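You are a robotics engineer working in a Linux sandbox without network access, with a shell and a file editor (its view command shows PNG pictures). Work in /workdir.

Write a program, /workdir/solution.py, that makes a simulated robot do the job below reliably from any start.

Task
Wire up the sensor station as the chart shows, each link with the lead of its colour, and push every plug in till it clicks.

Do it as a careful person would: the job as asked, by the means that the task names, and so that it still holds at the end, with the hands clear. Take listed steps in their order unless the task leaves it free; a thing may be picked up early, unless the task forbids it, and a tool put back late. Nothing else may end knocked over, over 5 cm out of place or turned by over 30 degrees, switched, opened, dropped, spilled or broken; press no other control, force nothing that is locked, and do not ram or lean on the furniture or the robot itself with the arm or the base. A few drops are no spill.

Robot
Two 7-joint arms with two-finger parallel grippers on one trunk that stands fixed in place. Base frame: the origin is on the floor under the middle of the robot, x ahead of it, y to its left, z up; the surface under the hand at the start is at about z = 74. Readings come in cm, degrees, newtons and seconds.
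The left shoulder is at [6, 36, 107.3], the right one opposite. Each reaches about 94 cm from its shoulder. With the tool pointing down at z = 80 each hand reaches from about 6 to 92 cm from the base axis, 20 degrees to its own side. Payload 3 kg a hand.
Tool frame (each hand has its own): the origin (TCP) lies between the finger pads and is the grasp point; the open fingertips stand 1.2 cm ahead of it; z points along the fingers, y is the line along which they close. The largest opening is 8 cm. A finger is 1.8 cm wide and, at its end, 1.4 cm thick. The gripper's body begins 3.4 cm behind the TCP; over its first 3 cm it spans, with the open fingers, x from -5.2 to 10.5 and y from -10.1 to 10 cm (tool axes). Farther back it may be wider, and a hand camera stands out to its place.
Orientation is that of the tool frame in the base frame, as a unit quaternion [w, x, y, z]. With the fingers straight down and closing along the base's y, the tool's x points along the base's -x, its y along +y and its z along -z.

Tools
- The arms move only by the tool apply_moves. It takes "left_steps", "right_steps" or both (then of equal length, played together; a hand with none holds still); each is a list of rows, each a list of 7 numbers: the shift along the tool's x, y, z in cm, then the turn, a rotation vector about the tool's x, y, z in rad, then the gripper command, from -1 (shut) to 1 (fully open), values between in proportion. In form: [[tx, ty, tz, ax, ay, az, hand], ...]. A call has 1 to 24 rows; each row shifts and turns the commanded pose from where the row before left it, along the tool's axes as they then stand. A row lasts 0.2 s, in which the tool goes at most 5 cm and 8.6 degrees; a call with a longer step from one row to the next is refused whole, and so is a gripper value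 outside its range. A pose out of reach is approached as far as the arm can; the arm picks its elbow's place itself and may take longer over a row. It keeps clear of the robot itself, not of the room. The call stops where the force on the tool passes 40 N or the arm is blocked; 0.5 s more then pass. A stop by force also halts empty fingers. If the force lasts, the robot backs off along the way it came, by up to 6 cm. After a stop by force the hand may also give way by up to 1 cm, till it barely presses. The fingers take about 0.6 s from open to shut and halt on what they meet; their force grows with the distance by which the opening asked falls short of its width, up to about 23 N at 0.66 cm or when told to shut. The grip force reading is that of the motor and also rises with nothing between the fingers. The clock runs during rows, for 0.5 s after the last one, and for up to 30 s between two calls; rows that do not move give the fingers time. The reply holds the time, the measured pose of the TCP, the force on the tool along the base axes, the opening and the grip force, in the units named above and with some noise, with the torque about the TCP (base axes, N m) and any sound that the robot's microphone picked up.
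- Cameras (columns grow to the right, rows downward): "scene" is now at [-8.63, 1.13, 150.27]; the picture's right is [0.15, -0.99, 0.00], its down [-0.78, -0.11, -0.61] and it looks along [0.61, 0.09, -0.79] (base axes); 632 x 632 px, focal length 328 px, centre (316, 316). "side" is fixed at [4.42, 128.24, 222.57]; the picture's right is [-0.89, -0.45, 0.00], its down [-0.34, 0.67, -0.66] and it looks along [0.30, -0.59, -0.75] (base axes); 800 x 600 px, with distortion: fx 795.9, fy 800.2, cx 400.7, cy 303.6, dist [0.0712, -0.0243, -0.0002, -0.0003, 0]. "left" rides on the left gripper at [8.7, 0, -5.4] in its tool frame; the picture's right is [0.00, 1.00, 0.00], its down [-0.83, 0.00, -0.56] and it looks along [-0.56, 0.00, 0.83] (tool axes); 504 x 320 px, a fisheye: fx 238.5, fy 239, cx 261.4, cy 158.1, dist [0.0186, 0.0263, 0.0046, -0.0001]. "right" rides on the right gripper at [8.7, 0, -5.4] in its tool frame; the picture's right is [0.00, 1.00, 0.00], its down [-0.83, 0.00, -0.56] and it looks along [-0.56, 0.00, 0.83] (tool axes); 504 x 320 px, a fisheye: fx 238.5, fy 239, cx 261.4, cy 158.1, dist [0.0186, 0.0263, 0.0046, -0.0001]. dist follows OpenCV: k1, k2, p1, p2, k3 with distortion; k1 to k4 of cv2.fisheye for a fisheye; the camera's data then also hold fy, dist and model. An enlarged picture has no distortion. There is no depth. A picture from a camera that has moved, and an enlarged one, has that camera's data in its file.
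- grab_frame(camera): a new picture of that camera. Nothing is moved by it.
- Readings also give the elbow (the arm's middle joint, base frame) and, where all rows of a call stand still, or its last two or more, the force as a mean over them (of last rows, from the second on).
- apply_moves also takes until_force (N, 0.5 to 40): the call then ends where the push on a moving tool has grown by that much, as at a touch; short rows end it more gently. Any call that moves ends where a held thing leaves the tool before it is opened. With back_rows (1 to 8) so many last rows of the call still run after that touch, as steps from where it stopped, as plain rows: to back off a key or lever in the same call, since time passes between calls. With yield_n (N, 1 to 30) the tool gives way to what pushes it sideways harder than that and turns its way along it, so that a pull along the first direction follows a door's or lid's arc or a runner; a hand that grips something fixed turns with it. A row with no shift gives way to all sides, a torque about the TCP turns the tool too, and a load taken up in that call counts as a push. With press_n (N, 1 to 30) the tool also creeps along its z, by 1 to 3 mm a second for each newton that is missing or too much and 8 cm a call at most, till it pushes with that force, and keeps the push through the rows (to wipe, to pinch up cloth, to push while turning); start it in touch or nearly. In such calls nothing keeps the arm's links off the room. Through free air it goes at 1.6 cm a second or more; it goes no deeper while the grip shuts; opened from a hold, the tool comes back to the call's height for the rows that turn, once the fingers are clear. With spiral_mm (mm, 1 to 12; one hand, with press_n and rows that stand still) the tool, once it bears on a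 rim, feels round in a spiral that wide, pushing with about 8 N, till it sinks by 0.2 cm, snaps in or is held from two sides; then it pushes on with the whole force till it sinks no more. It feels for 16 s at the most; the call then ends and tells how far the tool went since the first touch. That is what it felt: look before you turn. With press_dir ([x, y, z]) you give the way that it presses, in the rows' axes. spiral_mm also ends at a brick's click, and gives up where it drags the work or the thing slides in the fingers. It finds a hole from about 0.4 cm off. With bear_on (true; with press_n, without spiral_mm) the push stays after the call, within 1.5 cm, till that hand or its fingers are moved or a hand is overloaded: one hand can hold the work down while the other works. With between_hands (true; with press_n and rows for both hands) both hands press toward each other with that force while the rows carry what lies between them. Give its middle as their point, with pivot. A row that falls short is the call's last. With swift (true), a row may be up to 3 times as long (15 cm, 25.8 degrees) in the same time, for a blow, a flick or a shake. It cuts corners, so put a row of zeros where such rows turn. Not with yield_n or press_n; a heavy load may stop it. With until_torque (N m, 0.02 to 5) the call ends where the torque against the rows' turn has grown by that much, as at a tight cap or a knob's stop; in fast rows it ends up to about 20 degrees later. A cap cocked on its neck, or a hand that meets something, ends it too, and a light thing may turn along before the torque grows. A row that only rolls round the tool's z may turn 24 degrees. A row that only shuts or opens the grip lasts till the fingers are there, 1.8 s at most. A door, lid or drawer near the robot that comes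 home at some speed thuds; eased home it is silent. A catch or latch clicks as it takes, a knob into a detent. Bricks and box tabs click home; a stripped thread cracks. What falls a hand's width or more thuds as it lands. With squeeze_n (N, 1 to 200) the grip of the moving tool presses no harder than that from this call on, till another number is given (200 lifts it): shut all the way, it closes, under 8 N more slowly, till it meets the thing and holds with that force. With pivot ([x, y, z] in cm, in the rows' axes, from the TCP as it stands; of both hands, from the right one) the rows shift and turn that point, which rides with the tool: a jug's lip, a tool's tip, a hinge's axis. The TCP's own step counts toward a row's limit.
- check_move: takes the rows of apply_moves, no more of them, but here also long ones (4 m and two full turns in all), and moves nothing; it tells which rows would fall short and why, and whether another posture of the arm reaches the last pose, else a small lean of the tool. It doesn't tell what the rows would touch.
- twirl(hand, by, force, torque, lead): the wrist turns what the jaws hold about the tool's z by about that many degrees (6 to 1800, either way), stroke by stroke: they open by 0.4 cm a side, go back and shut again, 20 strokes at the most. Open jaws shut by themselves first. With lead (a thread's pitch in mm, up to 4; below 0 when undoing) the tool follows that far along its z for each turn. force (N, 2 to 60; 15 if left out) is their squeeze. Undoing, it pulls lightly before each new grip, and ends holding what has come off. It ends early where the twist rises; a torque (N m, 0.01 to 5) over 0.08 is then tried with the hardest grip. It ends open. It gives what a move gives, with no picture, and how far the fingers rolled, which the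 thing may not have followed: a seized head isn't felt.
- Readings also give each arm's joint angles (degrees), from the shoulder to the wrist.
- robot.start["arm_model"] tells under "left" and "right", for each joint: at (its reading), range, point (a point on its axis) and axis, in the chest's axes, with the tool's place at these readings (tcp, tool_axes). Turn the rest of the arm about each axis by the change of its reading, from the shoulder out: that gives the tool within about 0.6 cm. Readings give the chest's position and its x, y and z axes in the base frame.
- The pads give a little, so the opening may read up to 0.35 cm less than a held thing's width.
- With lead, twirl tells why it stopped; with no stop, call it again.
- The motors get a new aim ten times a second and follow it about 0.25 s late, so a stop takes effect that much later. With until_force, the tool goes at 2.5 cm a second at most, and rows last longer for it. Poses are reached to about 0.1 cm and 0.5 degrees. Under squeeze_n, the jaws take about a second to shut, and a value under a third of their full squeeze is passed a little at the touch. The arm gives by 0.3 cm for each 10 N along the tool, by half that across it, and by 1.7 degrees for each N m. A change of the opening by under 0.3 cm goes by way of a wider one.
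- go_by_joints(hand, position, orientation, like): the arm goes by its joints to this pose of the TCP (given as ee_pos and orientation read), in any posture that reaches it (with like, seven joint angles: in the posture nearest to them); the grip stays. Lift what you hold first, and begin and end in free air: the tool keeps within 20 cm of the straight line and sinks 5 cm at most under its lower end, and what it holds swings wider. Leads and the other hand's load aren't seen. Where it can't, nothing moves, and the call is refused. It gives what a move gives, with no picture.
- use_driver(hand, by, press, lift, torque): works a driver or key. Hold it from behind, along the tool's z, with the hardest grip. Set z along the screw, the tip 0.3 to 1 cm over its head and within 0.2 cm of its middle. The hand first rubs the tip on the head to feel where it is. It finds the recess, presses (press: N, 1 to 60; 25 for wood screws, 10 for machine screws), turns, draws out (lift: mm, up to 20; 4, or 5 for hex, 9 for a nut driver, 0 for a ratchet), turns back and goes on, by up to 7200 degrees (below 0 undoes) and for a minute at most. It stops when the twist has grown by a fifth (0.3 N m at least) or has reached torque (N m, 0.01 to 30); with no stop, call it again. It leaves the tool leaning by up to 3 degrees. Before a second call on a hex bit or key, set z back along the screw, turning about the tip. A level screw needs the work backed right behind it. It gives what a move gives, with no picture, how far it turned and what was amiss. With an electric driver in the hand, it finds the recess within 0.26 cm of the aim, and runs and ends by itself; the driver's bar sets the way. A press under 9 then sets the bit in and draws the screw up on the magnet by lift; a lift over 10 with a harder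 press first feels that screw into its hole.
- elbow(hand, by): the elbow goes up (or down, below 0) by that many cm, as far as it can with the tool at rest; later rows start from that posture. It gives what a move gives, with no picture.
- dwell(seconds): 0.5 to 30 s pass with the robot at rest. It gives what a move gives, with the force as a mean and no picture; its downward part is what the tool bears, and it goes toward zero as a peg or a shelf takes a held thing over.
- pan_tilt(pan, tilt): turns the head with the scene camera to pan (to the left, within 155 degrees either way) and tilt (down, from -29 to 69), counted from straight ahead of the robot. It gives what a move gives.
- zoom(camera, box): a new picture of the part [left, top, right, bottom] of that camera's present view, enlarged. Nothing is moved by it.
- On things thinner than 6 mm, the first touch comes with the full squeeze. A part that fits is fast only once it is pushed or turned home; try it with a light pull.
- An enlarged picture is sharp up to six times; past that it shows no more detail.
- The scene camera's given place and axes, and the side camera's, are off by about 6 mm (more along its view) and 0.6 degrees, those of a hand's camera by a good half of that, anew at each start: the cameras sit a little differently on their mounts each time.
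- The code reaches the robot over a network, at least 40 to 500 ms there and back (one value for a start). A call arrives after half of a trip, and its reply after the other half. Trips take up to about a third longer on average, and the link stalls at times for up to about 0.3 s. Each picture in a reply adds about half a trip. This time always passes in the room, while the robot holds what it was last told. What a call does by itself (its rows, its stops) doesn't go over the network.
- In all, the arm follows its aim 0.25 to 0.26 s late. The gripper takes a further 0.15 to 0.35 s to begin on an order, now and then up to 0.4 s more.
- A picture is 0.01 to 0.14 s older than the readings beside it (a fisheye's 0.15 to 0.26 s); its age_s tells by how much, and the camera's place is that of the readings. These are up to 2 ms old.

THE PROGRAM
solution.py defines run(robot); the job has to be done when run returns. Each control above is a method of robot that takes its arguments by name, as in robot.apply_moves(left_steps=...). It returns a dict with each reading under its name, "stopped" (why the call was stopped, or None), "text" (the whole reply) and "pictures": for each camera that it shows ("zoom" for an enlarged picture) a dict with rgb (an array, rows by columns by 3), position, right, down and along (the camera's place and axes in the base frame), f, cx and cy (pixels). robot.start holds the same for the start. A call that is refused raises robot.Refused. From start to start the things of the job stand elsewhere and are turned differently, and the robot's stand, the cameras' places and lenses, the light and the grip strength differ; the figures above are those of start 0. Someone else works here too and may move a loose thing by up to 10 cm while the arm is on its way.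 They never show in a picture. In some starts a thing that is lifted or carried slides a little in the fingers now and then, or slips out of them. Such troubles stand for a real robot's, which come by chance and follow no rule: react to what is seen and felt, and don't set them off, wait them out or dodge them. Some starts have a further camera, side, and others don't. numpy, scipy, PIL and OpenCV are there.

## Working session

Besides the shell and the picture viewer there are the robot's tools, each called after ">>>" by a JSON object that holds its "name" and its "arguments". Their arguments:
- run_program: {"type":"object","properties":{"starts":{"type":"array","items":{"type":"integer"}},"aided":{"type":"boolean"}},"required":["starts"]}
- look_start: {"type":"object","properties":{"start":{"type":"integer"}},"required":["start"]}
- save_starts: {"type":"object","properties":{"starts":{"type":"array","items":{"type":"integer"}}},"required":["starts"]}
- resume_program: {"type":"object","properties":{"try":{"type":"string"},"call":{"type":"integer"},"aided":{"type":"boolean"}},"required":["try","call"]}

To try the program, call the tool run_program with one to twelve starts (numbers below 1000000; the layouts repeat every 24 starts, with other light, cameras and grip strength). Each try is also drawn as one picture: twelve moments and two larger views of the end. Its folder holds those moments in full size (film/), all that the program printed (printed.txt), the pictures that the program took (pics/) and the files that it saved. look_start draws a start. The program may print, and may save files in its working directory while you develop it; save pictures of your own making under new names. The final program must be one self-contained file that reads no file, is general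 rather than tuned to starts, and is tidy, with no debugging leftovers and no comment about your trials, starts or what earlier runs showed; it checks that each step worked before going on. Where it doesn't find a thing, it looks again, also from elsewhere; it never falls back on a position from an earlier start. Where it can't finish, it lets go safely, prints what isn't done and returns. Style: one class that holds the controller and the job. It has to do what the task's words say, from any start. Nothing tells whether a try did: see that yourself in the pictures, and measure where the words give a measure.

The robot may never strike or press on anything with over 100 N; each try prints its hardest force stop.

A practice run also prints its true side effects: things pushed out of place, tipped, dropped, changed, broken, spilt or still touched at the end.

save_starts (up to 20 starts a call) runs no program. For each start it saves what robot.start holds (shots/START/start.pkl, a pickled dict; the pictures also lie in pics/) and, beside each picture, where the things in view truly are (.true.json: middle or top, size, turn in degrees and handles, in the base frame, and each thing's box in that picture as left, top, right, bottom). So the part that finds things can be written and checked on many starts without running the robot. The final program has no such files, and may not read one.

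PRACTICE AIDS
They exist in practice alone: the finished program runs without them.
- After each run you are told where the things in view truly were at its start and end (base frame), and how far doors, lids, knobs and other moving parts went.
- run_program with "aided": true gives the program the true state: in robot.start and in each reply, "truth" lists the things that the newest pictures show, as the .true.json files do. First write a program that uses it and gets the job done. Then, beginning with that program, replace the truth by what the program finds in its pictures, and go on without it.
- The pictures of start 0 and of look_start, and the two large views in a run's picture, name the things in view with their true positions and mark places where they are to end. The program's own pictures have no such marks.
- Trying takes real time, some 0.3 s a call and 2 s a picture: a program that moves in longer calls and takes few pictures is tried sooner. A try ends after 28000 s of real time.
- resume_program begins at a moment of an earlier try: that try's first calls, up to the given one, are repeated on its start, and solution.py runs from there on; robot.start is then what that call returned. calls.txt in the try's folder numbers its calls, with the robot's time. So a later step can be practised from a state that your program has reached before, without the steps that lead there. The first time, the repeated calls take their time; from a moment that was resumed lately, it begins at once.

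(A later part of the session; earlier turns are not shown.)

View /workdir/tmp/a.png

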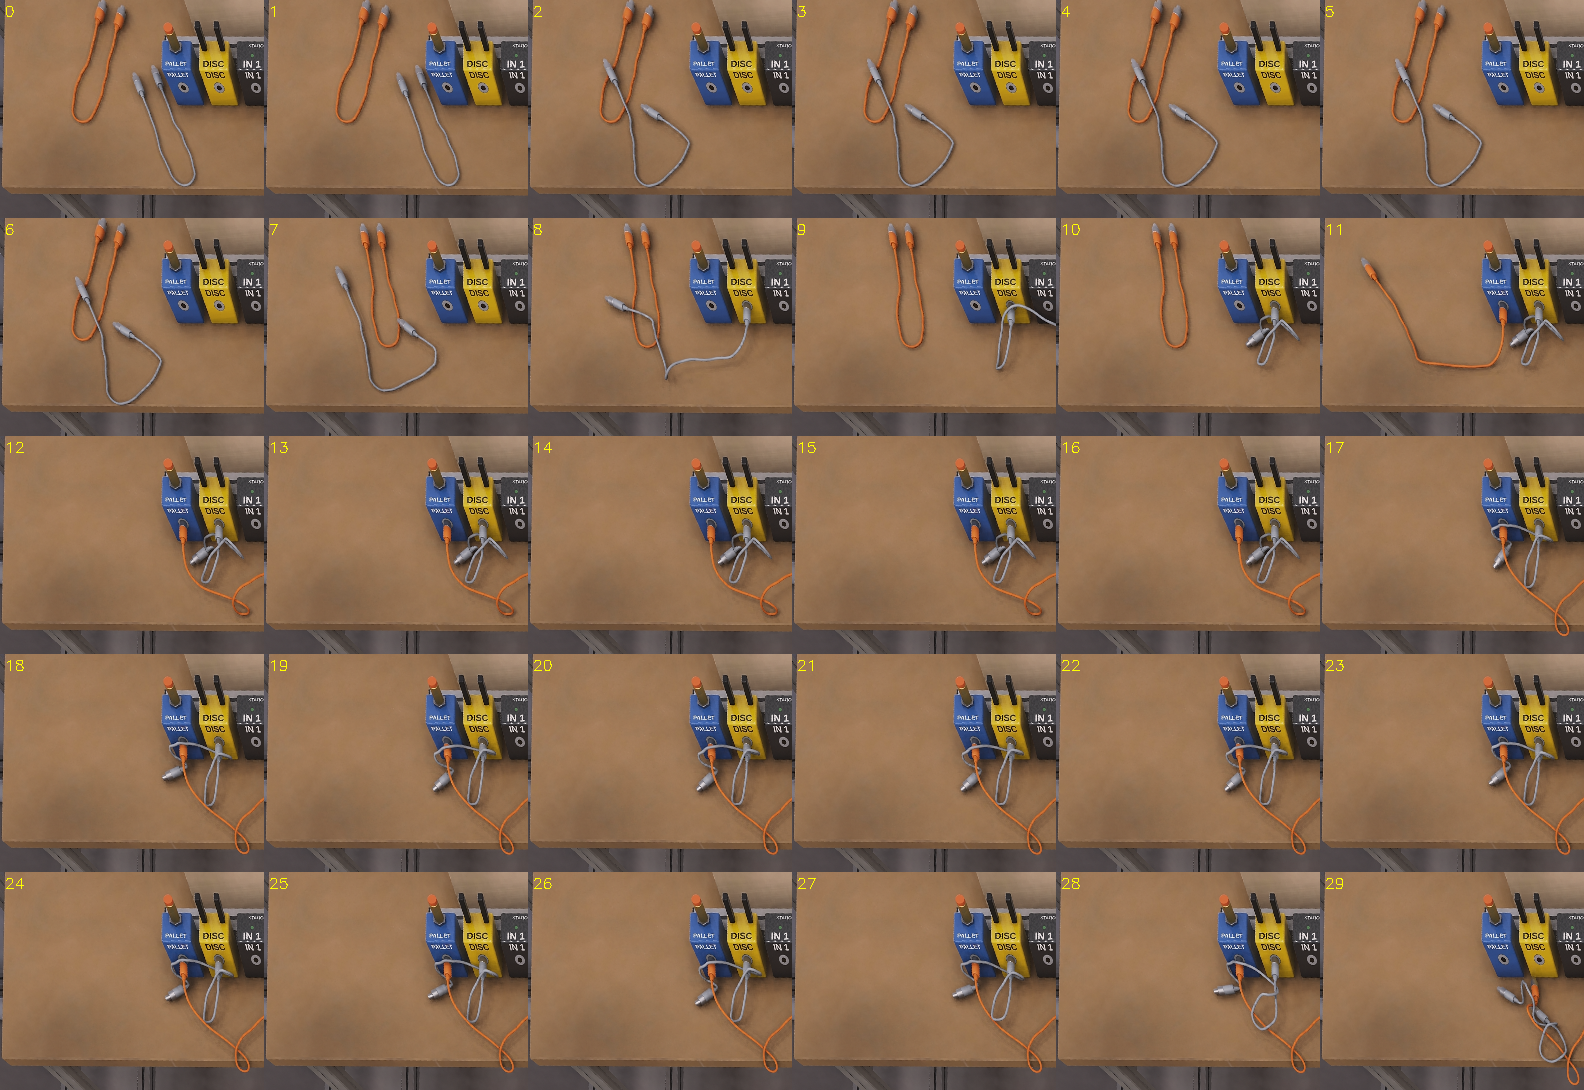

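```bash
cd /workdir && cmp solution.py solution_032.bak && wc -l solution.py src/*.py && cat src/g_hands.py
```

```text
  1306 solution.py
    87 src/a_head.py
   132 src/b_motion.py
   106 src/c_camera.py
  1302 src/core.py
   199 src/d_station.py
    11 src/dev_collect.py
    72 src/dev_job.py
    15 src/dev_rec.py
    86 src/dev_ride.py
   202 src/e_leads.py
   225 src/f_plan.py
     4 src/final_run.py
   283 src/g_hands.py
    68 src/h_job.py
  4098 total

    # ------------------------------------------------------- handling the leads

    @staticmethod
    def raised(stance, by):
        return stance[0] + by * UP, *stance[1:]

    def grasp(self, hand, stance):
        """Lowers the open fingers till they skim the bench and shuts them; False if they land on something."""
        above = self.raised(stance, 2.2)
        if (self.move(hand, above) or not self.settle(hand, above)
                or self.move(hand, self.raised(stance, 0.6), step=0.45, until_force=4.0)):
            return False
        if not self.bench_felt:
            self.shift(hand, -1.2 * UP, step=0.06, until_force=3.0)
            higher = self.pose(hand)[0][2] - stance[0][2] + SKIM
            if higher > 0.3:
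                return False
            self.bench, self.bench_felt, stance = self.bench + higher, True, self.raised(stance, higher)
        stopped = self.move(hand, stance, step=0.12, until_force=3.0)
        if stopped and np.linalg.norm(self.pose(hand)[0] - stance[0]) > 0.22:
            return False
        self.settle(hand, stance, 0.05)
        self.set_gap(hand, 0.0)
        self.bench_felt = self.width(hand) > 0.1
        return True

    def lower(self, hand, rise, onward):
        """Takes the hand down to the nearest free stretch of the bench from which it can shift onward."""
        place, yaw, tilt = self.stance(hand)
        dx, dy = (x.ravel() for x in np.meshgrid(*[np.arange(-24.0, 25.0, 2.0)] * 2))
        lows, _, _ = self.raised(self.low_stance(place + np.c_[dx, dy, 0 * dx], yaw, tilt), rise)
        spare = np.min([np.minimum(self.margin(hand, places, yaw + 0 * dx, tilt) - 2.5, self.inland(places) - 8.0)
                        for places in (lows, lows + onward)], 0)
        low = lows[np.argmin(np.hypot(dx, dy) - 20.0 * np.minimum(spare, 0.0))]
        self.move(hand, (np.r_[low[:2], max(place[2], low[2])], yaw, tilt), step=1.0, until_force=6.0)
        self.shift(hand, (low[2] - self.pose(hand)[0][2]) * UP, step=0.5, until_force=4.0)

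    def let_go(self, hand, gap, back=0.0):
        """Opens the fingers and lifts them clear; a cable that stays on one of them is stripped off sideways."""
        self.set_gap(hand, gap)
        self.shift(hand, HOVER * UP - back * self.inward, step=2.5)
        for _ in range(3):
            side = self.hooked(hand)
            if not side:
                return
            sweep = 10.0 * side * self.heading(self.stance(hand)[1] + 90.0)
            self.gap[hand] = 8.0
            self.lower(hand, 1.6, sweep)
            self.shift(hand, sweep, step=2.0, until_force=4.0)
            self.shift(hand, HOVER * UP, step=2.5)

    def put_down(self, hand):
        """Lowers what the hand holds to the bench and lets go of it."""
        self.lower(hand, 0.5, np.zeros(3))
        self.let_go(hand, 7.0)

    def hover(self, hand, stance, gap, target):
        """Takes the hand over a grasp and looks at it."""
        self.gap[hand] = gap
        self.travel(hand, self.raised(stance, HOVER), rest=2)
        return self.look_down(hand, target, 5.5)

    def hang_and_lay(self, hand, lay, via):
        """Lifts the held lead clear of the bench, over the place via if given, and lays it down through the stances."""
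        start, top = self.stance(hand), lay[0]
        rise, outward = top[0][2] - start[0][2], np.sign(self.local(start[0])[1]) * self.across
        if via is None:
            via = self.drawn_in(start[0] - 0.1 * rise * self.heading(start[1]), 14.0)
        for wide in (0.0, 4.0, 8.0):
            middle = np.r_[via[:2], start[0][2] + 0.55 * rise] + wide * outward
            overs = np.linspace(np.r_[middle[:2], top[0][2]], top[0], 11)
            over = overs[np.argmax(np.r_[self.spare_reach(hand, overs[:-1], *top[1:]) > 1.0, True])]
            lift = [self.raised(start, HOVER), (middle, *start[1:]), (over, *top[1:])]
            if self.way_clearance(*lift, top) >= LEEWAY:
                break
        if self.move(hand, *lift, step=2.0, until_force=5.0):
            self.misses.append(start[0])
            if self.width(hand) > 0.1:    # the lead is caught somewhere
                self.move(hand, lift[0], step=2.5)
            return False
        return not (self.move(hand, top, step=1.2, rest=12) or self.move(hand, *lay[1:], step=3.5, rest=3))

    def relay(self, index, hand, planned, lay, via):
        """Takes the cable near the planned stance and lays the lead out anew."""
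        self.relaid.append(index)
        self.misses.append(planned[0])
        view = self.hover(hand, planned, CABLE_GAP, self.under(planned[0]))
        found = self.close_grasp(view, index, hand, planned)
        if found is None:
            return
        stance, gap = found
        self.gap[hand] = gap
        if self.grasp(hand, stance) and self.width(hand) > 0.1:
            self.hang_and_lay(hand, lay, via)
            self.put_down(hand)
        else:
            self.let_go(hand, gap)

    def holds_plug(self, hand):
        return 2 * PLUG_R - 0.4 < self.width(hand) < 2 * PLUG_R + 0.15

    def pick(self, index, hand, plug):
        """Takes the plug from the bench, after a close look at it."""
        for _ in range(3):
            view = self.hover(hand, self.plug_stance(*plug[:2]), PLUG_GAP, plug[0])
            found = [other for other in self.find_plugs(view, index) if np.linalg.norm(other[0] - plug[0]) < 2.5]
            if not found:
                return False
            expected, plug = plug, min(found, key=lambda other: np.linalg.norm(other[0] - plug[0]))
            if self.margin(hand, *self.plug_stance(*plug[:2])) < -0.3:
                return False
            if np.linalg.norm(plug[0] - expected[0]) < 1.0 and abs(self.wrap(plug[1] - expected[1])) < 8.0:
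                break
        if self.plug_cover(view, *plug[:2]) > 0.8:
            self.misses.append(plug[0])
            return False
        if self.grasp(hand, self.plug_stance(*plug[:2])) and self.holds_plug(hand):
            return True
        self.let_go(hand, PLUG_GAP)
        return False

    def before(self, socket):
        """The stance before a socket in which the held plug is looked at."""
        return self.sockets[socket] - STAND_OFF * self.inward - 0.6 * UP, self.facing, PLUG_TILT

    def carry(self, hand, socket, anchors):
        """Takes the held plug round the station's corner to a place before the socket, with its cable held up."""
        start, end = self.stance(hand), self.before(socket)
        u, v, _ = self.local(start[0])
        slack = min(((HANG - 13.0) ** 2 - np.sum((start[0] - anchor) ** 2) for anchor in anchors), default=0.0)
        height = np.sqrt(np.clip(slack, HOVER ** 2, 18.0 ** 2))
        z = start[0][2] + height
        for wide in (0.0, 4.0, 8.0):
            way = [self.raised(start, height), (np.r_[end[0][:2], z] - 9.0 * self.inward, *end[1:])]
            if u > -STAND_OFF:
                way.insert(1, (self.world([-STAND_OFF, v + np.sign(v) * wide, z]), *end[1:]))
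            if self.way_clearance(*way) >= LEEWAY:
                break
        return not self.move(hand, *way, end, step=2.0, rest=2, until_force=6.0)

    def held_plug(self, hand, trust):
        """The held plug's tip in the tool's axes and its pitch; trust is the share of the seen pitch that counts."""
        place, axes = self.pose(hand)
        level = axes @ self.tool_axes(0.0, PLUG_TILT).T    # along, across and above a plug held as it was taken
        usual = place + level @ [SHOULDER - PLUG_HOLD, 0.0, -PLUG_RISE]
        picture = self.zoom(hand, usual + self.corners([1.5, 0, 0], 2.2, 1.4, 1.2) @ level.T)
        image = cv2.GaussianBlur(np.log(picture["rgb"].astype(np.float32) + 20.0), (0, 0), 1.5)

        def rim(middles, radii, angles):
            """The colours just inside and just outside arcs round the middles; angles count from the top."""
            outward = self.heading(angles)[:, :2] @ level.T[[2, 1]]
            arcs = (middles[:, None] + np.multiply.outer(radii + side, outward) for side in (-0.035, 0.035))
            return [self.sample(image, self.project(picture, arc)) for arc in arcs]

        def strength(step):
            return np.mean(np.maximum(step, 0) / (np.abs(step) + 0.2), -1)

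        def edge(inside, outside):
            return strength(np.linalg.norm(outside - inside, axis=-1))

        def colour_ends(inside, outside):
            return strength(np.ptp(inside, axis=-1) - np.ptp(outside, axis=-1))

        across, above, size = (x.ravel() for x in np.meshgrid(
            np.arange(-0.21, 0.22, 0.03), np.arange(-1.0, 1.01, 0.025), np.arange(0.91, 1.1, 0.03)))
        rears = usual + np.outer(across, level[:, 1]) + np.outer(above, level[:, 2])
        fit = (1.0 - 0.2 * np.abs(above)) * (1.0 - 2.0 * np.abs(size - 1.0))
        for side in (-1, 1):
            fit *= edge(*rim(rears, 0.73 * size, side * np.arange(85.0, 141.0, 5.0)))
        fit *= edge(*rim(rears - 0.2 * level[:, 0], 0.52 * size, np.arange(-70.0, 71.0, 10.0))) ** 0.5
        rear, size = rears[fit.argmax()], size[fit.argmax()]
        pitches = np.arange(-25.0, 25.1, 0.5)
        ways = np.outer(np.cos(np.radians(pitches)), level[:, 0]) + np.outer(np.sin(np.radians(pitches)), level[:, 2])
        sleeve, front = (rim(rear + (along - SHOULDER) * ways, radius * size, np.arange(-45.0, 46.0, 5.0))
                         for along, radius in ((SLEEVE, 0.74), (FRONT, 0.72)))
        own = self.sample(image, self.project(picture, rear + 0.5 * level[:, 2]))
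        own -= own.mean()
        stain = np.clip(np.minimum(sleeve[1] @ own, front[1] @ own) / (own @ own + 0.05), 0, 1).mean(-1)
        lean = colour_ends(*sleeve) + np.maximum(edge(*front) - 2.0 * colour_ends(*front), 0) - stain
        best = np.argmax(lean * (1.0 - 0.015 * np.abs(pitches)))
        if fit.max() < 0.08 or lean[best] < 0.25:
            rear, trust = usual, 0.0
        best = np.argmin(np.abs(pitches - trust * pitches[best]))
        return (rear + (TIP - SHOULDER) * ways[best] - place) @ axes * [1, 0, 1], pitches[best]

    def press(self, hand, force, **options):
        """Pushes into the sockets; True if a plug clicks home."""
        mark = len(self.sounds)
        self.play(hand, [np.zeros(6)] * 3, press_n=force, press_dir=list(self.inward @ self.pose(hand)[1]), **options)
        return self.heard("snap", mark)

    def insert(self, hand, socket):
        """Pushes the held plug into the socket till it clicks; False if it has to be taken anew."""
        for attempt, (trust, sweep) in enumerate(((0.6, 0.0), (0.0, 2.0), (1.0, -1.5))):
            tip, pitch = self.held_plug(hand, trust)
            tilt = np.clip(PLUG_TILT - pitch, 5.0, 29.0)
            if not self.holds_plug(hand):
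                return False
            short = 0.45 if sweep else 0.7
            ready = self.sockets[socket] - self.tool_axes(self.facing, tilt) @ tip - short * self.inward
            way = (ready + sweep * UP - 1.5 * self.inward, ready + sweep * UP, ready)    # sweeps a cable aside
            if self.move(hand, *((place, self.facing, tilt) for place in way), step=1.0):
                return False
            if not self.settle(hand, (ready, self.facing, tilt), 0.06):
                return False
            self.doubtful.add(socket)
            if self.press(hand, 15.0, spiral_mm=5.0 + 1.5 * attempt):
                return True
            if (self.pose(hand)[0] - ready) @ self.inward > short + 0.3 and self.press(hand, 20.0):
                return True
            self.shift(hand, -3.5 * self.inward, step=1.0)
            self.move(hand, self.before(socket), rest=2)
            if not self.holds_plug(hand):
                return False
            self.doubtful.discard(socket)
        return False

    def leave_in(self, hand, socket):
        """Lets go of a plug that is home."""
        self.plugged.add(socket)
        self.doubtful.discard(socket)
        self.misses.clear()
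        self.let_go(hand, PLUG_GAP + 0.4, back=2.0)

    def plug_in(self, view, index, hand, plug, via):
        """Takes a plug from the bench to one of its sockets."""
        if not self.pick(index, hand, plug):
            self.misses.append(plug[0])
            return
        if self.anchors(index):
            socket, there = self.open_sockets(index)[0], False
        else:
            _, socket, lay = self.first_socket(view, index, hand)
            there = self.hang_and_lay(hand, lay, via)
        there = there or self.holds_plug(hand) and self.carry(hand, socket, self.anchors(index))
        if there and self.insert(hand, socket):
            self.leave_in(hand, socket)
        else:
            self.put_down(hand)

    def take_hold(self, hand, socket):
        """Shuts the fingers on a plug that stands in its socket; False if there is none."""
        place = self.sockets[socket] + (PLUG_HOLD - FRONT - 0.15) * self.inward + PLUG_RISE * UP
        stance = (place, self.facing, PLUG_TILT)
        self.gap[hand] = PLUG_GAP + 0.4
        self.travel(hand, self.raised(stance, HOVER))
        self.move(hand, stance, step=0.5, until_force=4.0)
        self.set_gap(hand, 0.0)
        if self.holds_plug(hand):
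            return True
        self.plugged.discard(socket)
        self.doubtful.discard(socket)
        self.let_go(hand, PLUG_GAP + 0.4)
        return False

    def push_home(self, socket):
        """Makes sure that a plug is all the way in."""
        hand = max(HANDS, key=lambda hand: self.spare_reach(hand, *self.before(socket)))
        if self.take_hold(hand, socket):
            if self.press(hand, 18.0):
                self.doubtful -= self.plugged
            self.leave_in(hand, socket)

    def begin_anew(self, view, index, via):
        """Draws a lead's one plug out, lays the other end in a better place and plugs it in again."""
        hand, (socket,) = self.own_hand(index), self.plugged.intersection(self.links[index]["sockets"])
        self.relaid.append(index)
        if not self.take_hold(hand, socket):
            return
        self.shift(hand, -1.5 * self.inward, step=0.25)
        self.plugged.discard(socket)
        self.doubtful = {socket}
        self.move(hand, self.before(socket), step=1.0)
        if self.holds_plug(hand):
            self.doubtful.discard(socket)
            _, socket, lay = self.first_socket(view, index, hand)
            if not self.hang_and_lay(hand, lay, 0.3 * self.pose(hand)[0] + 0.7 * lay[0][0] if via is None else via):
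                self.move(hand, self.before(socket), step=2.0)
        if self.holds_plug(hand) and self.insert(hand, socket):
            self.leave_in(hand, socket)
        else:
            self.put_down(hand)
```

```bash
cd /workdir && cat src/h_job.py && cat tmp/useq.py && ls -d */ | head -50
```

```text
    # ----------------------------------------------------------------- the job

    def precedence(self, view, index, traces):
        """A begun lead goes first, then one on top, one in the way, one with room to be laid; a stubborn one waits."""
        buried = self.buried(view, index, traces)
        in_the_way = any((np.abs(self.local(trace)[:, :2] + [12.0, 0.0]) < [12.0, self.solids[0, 1, 1]]).all(-1).any()
                         for trace in traces)
        return (self.relaid.count(index) // 3, len(self.open_sockets(index)), buried * (buried > 0.25), not in_the_way,
                -self.first_socket(view, index, self.own_hand(index))[0])

    def step(self, view):
        """Plugs in one plug, or lays one out in the open; False if the view offers neither."""
        traces = {index: self.loose_traces(view, index) for index in range(len(self.links)) if self.open_sockets(index)}
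        for index in sorted(traces, key=lambda index: self.precedence(view, index, traces[index])):
            plugs = self.find_plugs(view, index)[:len(self.open_sockets(index))]
            via = self.overhang(traces[index]) if len(plugs) < len(self.open_sockets(index)) else None
            for plug in sorted(plugs, key=lambda plug: (self.missed(plug[0]), -self.outside(plug[0]))):
                if hand := self.hand_for(view, index, plug):
                    self.plug_in(view, index, hand, plug, via)
                    return True
            if self.anchors(index):
                self.begin_anew(view, index, via)
                return True
            if plan := self.plan_relay(view, index, traces[index], plugs):
                self.relay(index, *plan, via)
                return True
        return False

    def review(self, view):
        """Strikes off the sockets that the view shows without their plug."""
        for index, link in enumerate(self.links):
            for socket in link["sockets"]:
                if socket in self.plugged | self.doubtful and not self.holds_lead(view, index, socket):
                    self.doubtful -= self.plugged if socket in self.plugged else {socket}
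                    self.plugged.discard(socket)

    def wire(self):
        """Looks and takes one step after another till every plug has clicked and is seen in its socket."""
        self.survey(self.read_station())
        idle = 0
        for _ in range(MOST_STEPS):
            view = self.look()
            self.review(view)
            if self.doubtful:
                self.push_home(min(self.doubtful))
            elif len(self.plugged) == len(self.sockets):
                return
            elif not (self.step(view) or any(self.step(other) for other in self.looks_from_hands())):
                self.misses.clear()
                idle += 1
                if idle == 2:
                    raise RuntimeError("there is no way to take hold of the remaining leads")
        raise RuntimeError("the plugs would not go in")

    def work(self):
        """Does the job, or says what is left of it; either way the hands end empty and clear."""
        try:
            self.wire()
            print("The station is wired as the chart shows; every plug has clicked.")
        except Exception as trouble:
            left = [row for row, link in enumerate(self.links, 1) if not self.plugged.issuperset(link["sockets"])]
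            print(f"Not done: {trouble}. Links of the chart not wired, counted from the top: {left or 'all'}.")
        finally:
            for hand in HANDS:
                if self.gap[hand] == 0.0:
                    self.put_down(hand)
            self.park()
"""useq.py run side yc first last [every]: rectified scene views of a try without logs"""
import sys; sys.path[:0]=['src','tmp']
from io_ import *; from core import *
def looks(run):
    fs=sorted(glob.glob(f'{run}/pics/*zoom.json'),key=lambda f:int(f.split('/')[-1].split('_')[0]))
    sc=[json.load(open(f))['position'][2]>140 for f in fs]; out=[]; k=0; idx=[i for i,s in enumerate(sc) if s][6:]
    return [[fs[i][:-5] for i in idx[j:j+3]] for j in range(0,len(idx)-2,3)]
if __name__=='__main__':
    run=glob.glob(f'runs/*start{sys.argv[1]}')[0]; side=sys.argv[2]; yc=float(sys.argv[3]); a,b=int(sys.argv[4]),int(sys.argv[5]); ev=int(sys.argv[6]) if len(sys.argv)>6 else 1
    L=looks(run); print(len(L),'looks'); ims=[]
    for n in range(a,min(b,len(L)),ev):
        pics=[load(f) for f in L[n]]
        g=Wiring.plane(np.array([92,yc+{'L':64,'R':-6}[side],74.2]),np.array([0,-1.,0]),np.array([-1.,0,0]),(58,48),0.22)
        im=np.nan_to_num(Wiring.colours_at(pics,g)).astype(np.uint8)[...,::-1].copy(); cv2.putText(im,f'{n}',(4,16),0,.5,(0,255,255),1); ims.append(im)
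    while len(ims)%6: ims.append(ims[0]*0)
    cv2.imwrite('tmp/a.png',np.vstack([np.hstack(ims[i:i+6]) for i in range(0,len(ims),6)]))
__pycache__/
pics/
runs/
shots/
src/
src_014/
src_018/
src_019/
src_024/
src_025/
src_026/
src_030/
src_032/
start0/
tmp/
```

```bash
cd /workdir && ls runs | tail -30 && R=$(ls -d runs/*start7222) && ls $R && cat $R/printed.txt && head -c 1500 $R/calls.txt && wc -l $R/calls.txt
```

```text
031_start232
031_start233
031_start235
031_start236
031_start238
031_start239
032_start5040
032_start5041
032_start5042
032_start5043
032_start5044
032_start5045
032_start5046
032_start5047
032_start5048
032_start5049
032_start5050
032_start5051
033_start7212
033_start7213
033_start7214
033_start7215
033_start7216
033_start7217
033_start7218
033_start7219
033_start7220
033_start7221
033_start7222
033_start7223
calls.txt
film
film.png
pics
printed.txt
solution.py
Not done: the plugs would not go in. Links of the chart not wired, counted from the top: [1, 2].
1 2.2 s apply_moves
2 5.2 s apply_moves
3 6.3 s pan_tilt
4 6.3 s grab_frame
5 6.4 s zoom
6 6.5 s zoom
7 6.6 s zoom
8 7.7 s zoom
9 7.9 s zoom
10 8.0 s zoom
11 11.9 s apply_moves
12 11.9 s zoom
13 14.3 s apply_moves
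14 14.4 s grab_frame
15 16.0 s apply_moves
16 16.0 s zoom
17 16.4 s grab_frame
18 18.5 s apply_moves
19 18.6 s zoom
20 18.9 s grab_frame
21 21.9 s apply_moves
22 21.9 s zoom
23 22.2 s grab_frame
24 24.4 s apply_moves
25 24.4 s zoom
26 24.8 s grab_frame
27 29.0 s apply_moves
28 32.1 s apply_moves
29 32.2 s zoom
30 34.8 s apply_moves
31 34.9 s grab_frame
32 36.4 s apply_moves
33 36.5 s zoom
34 36.8 s grab_frame
35 39.0 s apply_moves
36 39.0 s zoom
37 39.3 s grab_frame
38 42.5 s apply_moves
39 42.5 s zoom
40 42.8 s grab_frame
41 45.1 s apply_moves
42 45.1 s zoom
43 45.4 s grab_frame
44 49.2 s apply_moves
45 50.7 s go_by_joints
46 51.2 s zoom
47 51.3 s zoom
48 51.4 s zoom
49 61.9 s apply_moves
50 61.9 s zoom
51 63.5 s apply_moves
52 64.3 s apply_moves
53 65.6 s apply_moves
54 68.4 s apply_moves
55 69.3 s apply_moves
56 70.1 s apply_moves
57 72.0 s apply_moves
58 88.0 s apply_moves
59 93.3 s apply_moves
60 97.1 s apply_moves
61 101.6 s apply_moves
62 103.0 s apply_moves
63 104.4 s apply_moves
64 106.9 s apply_moves
65 108.1 s apply_moves
66 110.2 s apply_moves
67 110.3 s grab_frame
68 113.5 s apply_moves
69 113.6 s zoom
70 113.6 s zoom
71 113.7 s zoom
72 123.1 s apply_moves
73 123.1 s zoom
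74 124.8 s apply_moves
75 125.6 s apply_moves
76 126.9 s apply_moves
77 128.5 s ap1495 runs/033_start7222/calls.txt
```

```bash
cd /workdir && cat src/a_head.py src/b_motion.py
```

```text
"""Wires the sensor station as its chart shows.

The head's camera finds the sockets and reads the chart, and the hands' cameras measure the sockets. Then each step
begins with a new look at the bench: a plug that lies free is taken and pushed into its socket till it clicks; a lead
whose plugs can't be taken where they lie is first laid out anew by its cable.

Lengths are in cm and angles in degrees, in the base frame unless said otherwise.
The station frame has u into the sockets, v along their row to the left, and z up.
"""
import contextlib

import cv2
import numpy as np
from scipy.optimize import least_squares, linear_sum_assignment
from scipy.spatial import ConvexHull
from scipy.spatial.transform import Rotation

HANDS = ("left", "right")
SIDE = {"left": 1, "right": -1}
UP = np.array([0.0, 0.0, 1.0])
BENCH_Z = 74.0               # roughly; it is measured from the sockets and then by touch
SOCKET_RISE = 4.0            # of a socket over the bench
HOLE_R, RING_R = 0.5, 1.05   # a socket's dark hole and its metal ring

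# A plug along its axis, from its middle: tail, coloured body, metal sleeve, pin.
TAIL, SHOULDER, SLEEVE, FRONT, TIP = -2.75, -1.55, 0.5, 1.75, 2.75
PLUG_R, CABLE_R = 0.75, 0.23
PLUG_LENGTH = TIP - TAIL
LEAD_LENGTH = 57.0           # from tip to tip
# Spots on and round a plug: along its axis, across the line of sight, toward the camera.
PLUG_SPOTS = {part: np.array(spots) for part, spots in {
    "body": [(s, a, b) for s in (-1.5, -0.9, -0.3, 0.2) for a, b in ((-0.55, 0.5), (0, 0.75), (0.55, 0.5))],
    "tail": [(s, 0, 0.2) for s in (-2.2, -2.7, -3.2, -3.8)],
    "metal": [(s, a, b) for s in (0.85, 1.45) for a, b in ((-0.5, 0.5), (0, 0.7), (0.5, 0.5))] + [(2.3, 0, 0.3)],
    "beside": [(s, a, 0) for s in (-1.3, -0.4, 0.5, 1.4) for a in (-1.0, 1.0)],
    "ahead": [(2.6, -0.7, 0), (2.6, 0.7, 0), (3.9, -0.25, 0), (3.9, 0.25, 0)],
    "behind": [(s, a, 0) for s in (-2.7, -3.4) for a in (-0.65, 0.65)],
}.items()}
PLUG_WEIGHTS = (0.4, 0.15, 0.25, 0.2, 0.15, 0.1)
PLUG_SURE = 0.75

# The hand as boxes in the tool's axes: fingers, their roots, body, bulge, camera, wrist.
HAND_BOXES = (((-0.9, -2.7, -1.0), (0.9, 2.7, 1.2)), ((-1.5, -5.0, -3.4), (1.5, 5.0, -1.0)),
              ((-3.2, -10.2, -10.0), (3.2, 10.2, -3.4)), ((-5.2, -2.5, -8.0), (-3.2, 2.5, -4.2)),
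              ((7.0, -2.0, -7.0), (10.5, 2.0, -3.9)), ((-5.5, -5.5, -28.0), (5.5, 5.5, -10.0)))
LEEWAY = 0.7                 # the least distance that it keeps from the station
FINGER = 1.4                 # a finger's thickness
SKIM = 0.1                   # the fingertips stay this far over the bench
PLUG_RISE = 0.77             # of the TCP over the axis of a held plug
PLUG_TILT = 17.0             # the fingers lean this far toward the plug's tip
PLUG_HOLD = -0.85            # the TCP's place along the plug
PLUG_GAP, CABLE_GAP = 2.4, 2.0    # the fingers' openings before a grasp
HOVER = 7.5                  # from this high over a grasp the hand looks at it
LAY = 24.0                   # from where a cable is let go to its far plug
HANG = 51.0                  # a lead held by one plug hangs down this far
STAND_OFF = 7.5              # of the TCP from the sockets while it travels along them
PARK_JOINTS = [-12.0, -45.0, -28.0, 150.0, -20.0, 72.0, -26.0]    # with the elbow up and back
MAP_STEP = 0.1               # the size of a top view's cells
MOST_STEPS = 60              # looks, each with one handling of a lead


class Wiring:
    """The controller and the job."""

    def __init__(self, robot):
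        self.robot = robot
        self.state = robot.start
        self.gap = {hand: 8.0 for hand in HANDS}
        self.sounds = []
        self.lenses = {hand: self.hand_lens(hand) for hand in HANDS}
        self.mount_error = {camera: np.zeros(6) for camera in HANDS + ("scene",)}
        self.tips = {hand: True for hand in HANDS}    # the pixels in which a hand's camera sees its fingertips
        self.shoulder = {hand: np.array([6.0, 36.0 * SIDE[hand], 107.3]) for hand in HANDS}
        self.hand_points = np.vstack([self.box_points(*box) for box in HAND_BOXES])
        self.bench = BENCH_Z
        self.bench_felt = False
        self.edges = None
        self.bench_tint = None
        self.sockets = self.solids = None
        self.origin = self.facing = self.inward = self.across = self.frame = None
        self.links = []
        self.plugged = set()     # sockets whose plug has clicked
        self.doubtful = set()    # sockets that may hold a plug that isn't home
        self.misses = []         # where grasps have been tried since the last click
        self.relaid = []         # the leads that have been laid out anew, once for each time
        self.parked = set()

    # ------------------------------------------------------------------ motion

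    @staticmethod
    def unit(v):
        return v / np.maximum(np.linalg.norm(v, axis=-1, keepdims=True), 1e-9)

    @staticmethod
    def heading(yaw):
        yaw = np.radians(yaw)
        return np.stack([np.cos(yaw), np.sin(yaw), np.zeros_like(yaw)], -1)

    @staticmethod
    def bearing(v):
        return np.degrees(np.arctan2(v[..., 1], v[..., 0]))

    @staticmethod
    def wrap(angle):
        return (angle + 180.0) % 360.0 - 180.0

    @classmethod
    def tool_axes(cls, yaw, tilt):
        """The tool's axes as columns: fingers down, leaning by tilt toward the heading yaw."""
        yaw, tilt = np.broadcast_arrays(np.asarray(yaw, float), np.radians(tilt))
        ahead, tilt = cls.heading(yaw), tilt[..., None]
        z = ahead * np.sin(tilt) - UP * np.cos(tilt)
        y = np.cross(UP, ahead)
        return np.stack([np.cross(y, z), y, z], -1)

    def pose(self, hand):
        w, x, y, z = self.state[hand + "_orientation"]
        return np.array(self.state[hand + "_ee_pos"]), Rotation.from_quat([x, y, z, w]).as_matrix()

    def stance(self, hand):
        """The TCP, the yaw and the tilt as they are now."""
        place, axes = self.pose(hand)
        yaw = self.wrap(self.bearing(axes[:, 1]) - 90.0)
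        return place, yaw, np.degrees(np.arcsin(axes[:, 2] @ self.heading(yaw)))

    def width(self, hand):
        return self.state[hand + "_gripper_width"]

    def call(self, control, **arguments):
        """Uses one of the robot's controls and keeps the sounds that it reports."""
        reply = getattr(self.robot, control)(**arguments)
        sounds = [line for line in reply["text"].splitlines() if line.startswith("heard")]
        self.sounds += sounds
        if any("pop" in sound for sound in sounds):    # some plug has left its catch
            self.doubtful |= self.plugged
        return reply

    def play(self, hand, steps, **options):
        """Runs the steps (shift and turn); returns why they were stopped, if they were."""
        grip = self.gap[hand] / 4.0 - 1.0
        rows = [[float(x) for x in step] + [grip] for step in steps]
        self.parked.discard(hand)
        for first in range(0, len(rows), 24):
            self.state = self.call("apply_moves", **{hand + "_steps": rows[first:first + 24]}, **options)
            if self.state["stopped"]:
                break
        return self.state["stopped"]

    def heard(self, sound, since):
        return any(sound in line for line in self.sounds[since:])

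    def move(self, hand, *stances, step=4.8, rest=0, **options):
        """Goes in straight lines through the stances (place, yaw, tilt)."""
        place, axes = self.pose(hand)
        start = self.stance(hand)
        steps = []
        for goal in stances:
            turn = np.hypot(goal[1] - start[1], goal[2] - start[2])
            count = int(max(1, np.ceil(np.linalg.norm(goal[0] - start[0]) / step), np.ceil(turn / 7.0)))
            for share in np.arange(1, count + 1) / count:
                there, yaw, tilt = (a + share * (np.asarray(b) - a) for a, b in zip(start, goal))
                turned = self.tool_axes(yaw, tilt)
                twist = Rotation.from_matrix(axes.T @ turned).as_rotvec()
                twist *= min(1.0, 0.148 / max(np.linalg.norm(twist), 1e-9))
                steps.append(np.r_[axes.T @ (there - place), twist])
                place, axes = there, axes @ Rotation.from_rotvec(twist).as_matrix()
            start = goal
        return self.play(hand, steps + [np.zeros(6)] * rest, **options)

    def shift(self, hand, by, step=4.0, **options):
        """Shifts the tool without turning it."""
        count = int(max(1, np.ceil(np.linalg.norm(by) / step)))
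        return self.play(hand, [np.r_[self.pose(hand)[1].T @ by / count, 0, 0, 0]] * count, **options)

    def settle(self, hand, goal, within=0.1):
        """Takes out what the arm is off from a stance in free air."""
        for _ in range(3):
            if np.linalg.norm(goal[0] - self.pose(hand)[0]) < within:
                break
            self.move(hand, (goal[0] + 0.25 * (self.pose(hand)[0] - goal[0]), *goal[1:]))
        return np.linalg.norm(goal[0] - self.pose(hand)[0]) < 0.5

    def set_gap(self, hand, gap):
        self.gap[hand] = gap
        self.play(hand, [np.zeros(6)] * 5)

    def travel(self, hand, goal, **options):
        """Takes the empty hand to a stance, high over the station's modules."""
        place, yaw, tilt = self.stance(hand)
        height = self.bench + 17.0
        way = []
        if np.linalg.norm((goal[0] - place)[:2]) > 4.0 or abs(goal[1] - yaw) > 15.0:
            way.append((np.r_[place[:2], max(place[2], height)], yaw, tilt))
            way.append((np.r_[goal[0][:2], max(goal[0][2], height)], *goal[1:]))
        return self.move(hand, *way, goal, **options)

    def park(self):
        """Takes both arms out of the scene camera's view of the bench."""
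        for hand in HANDS:
            if hand in self.parked:
                continue
            place, yaw, tilt = self.stance(hand)
            home = np.array([30.0, 60.0 * SIDE[hand], 110.0])
            self.move(hand, (np.r_[place[:2], max(place[2], self.bench + 17.0)], yaw, tilt), (home, 0.0, 0.0))
            if np.abs(np.subtract(self.state[hand + "_joint angles"], PARK_JOINTS)).max() > 10.0:
                with contextlib.suppress(self.robot.Refused):
                    self.state = self.call("go_by_joints", hand=hand, position=home.tolist(),
                                           orientation=[0.0, 0.0, 1.0, 0.0], like=PARK_JOINTS)
            self.parked.add(hand)

    def spare_reach(self, hand, place, yaw, tilt):
        """How far stances lie within the arm's reach; below 0 where they don't."""
        arm = place - 21.0 * self.tool_axes(yaw, tilt)[..., 2] - self.shoulder[hand]
        axis = self.tool_axes(yaw, tilt)[..., 2]
        along = np.sum(arm * axis, -1)
        across = np.linalg.norm(arm - along[..., None] * axis, axis=-1)
        outward = SIDE[hand] * (yaw - self.bearing(arm))
        return np.minimum(69.8 - np.hypot(along, across - 8.8), 0.2 * (105.0 - np.maximum(outward, -outward - 40.0)))
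```

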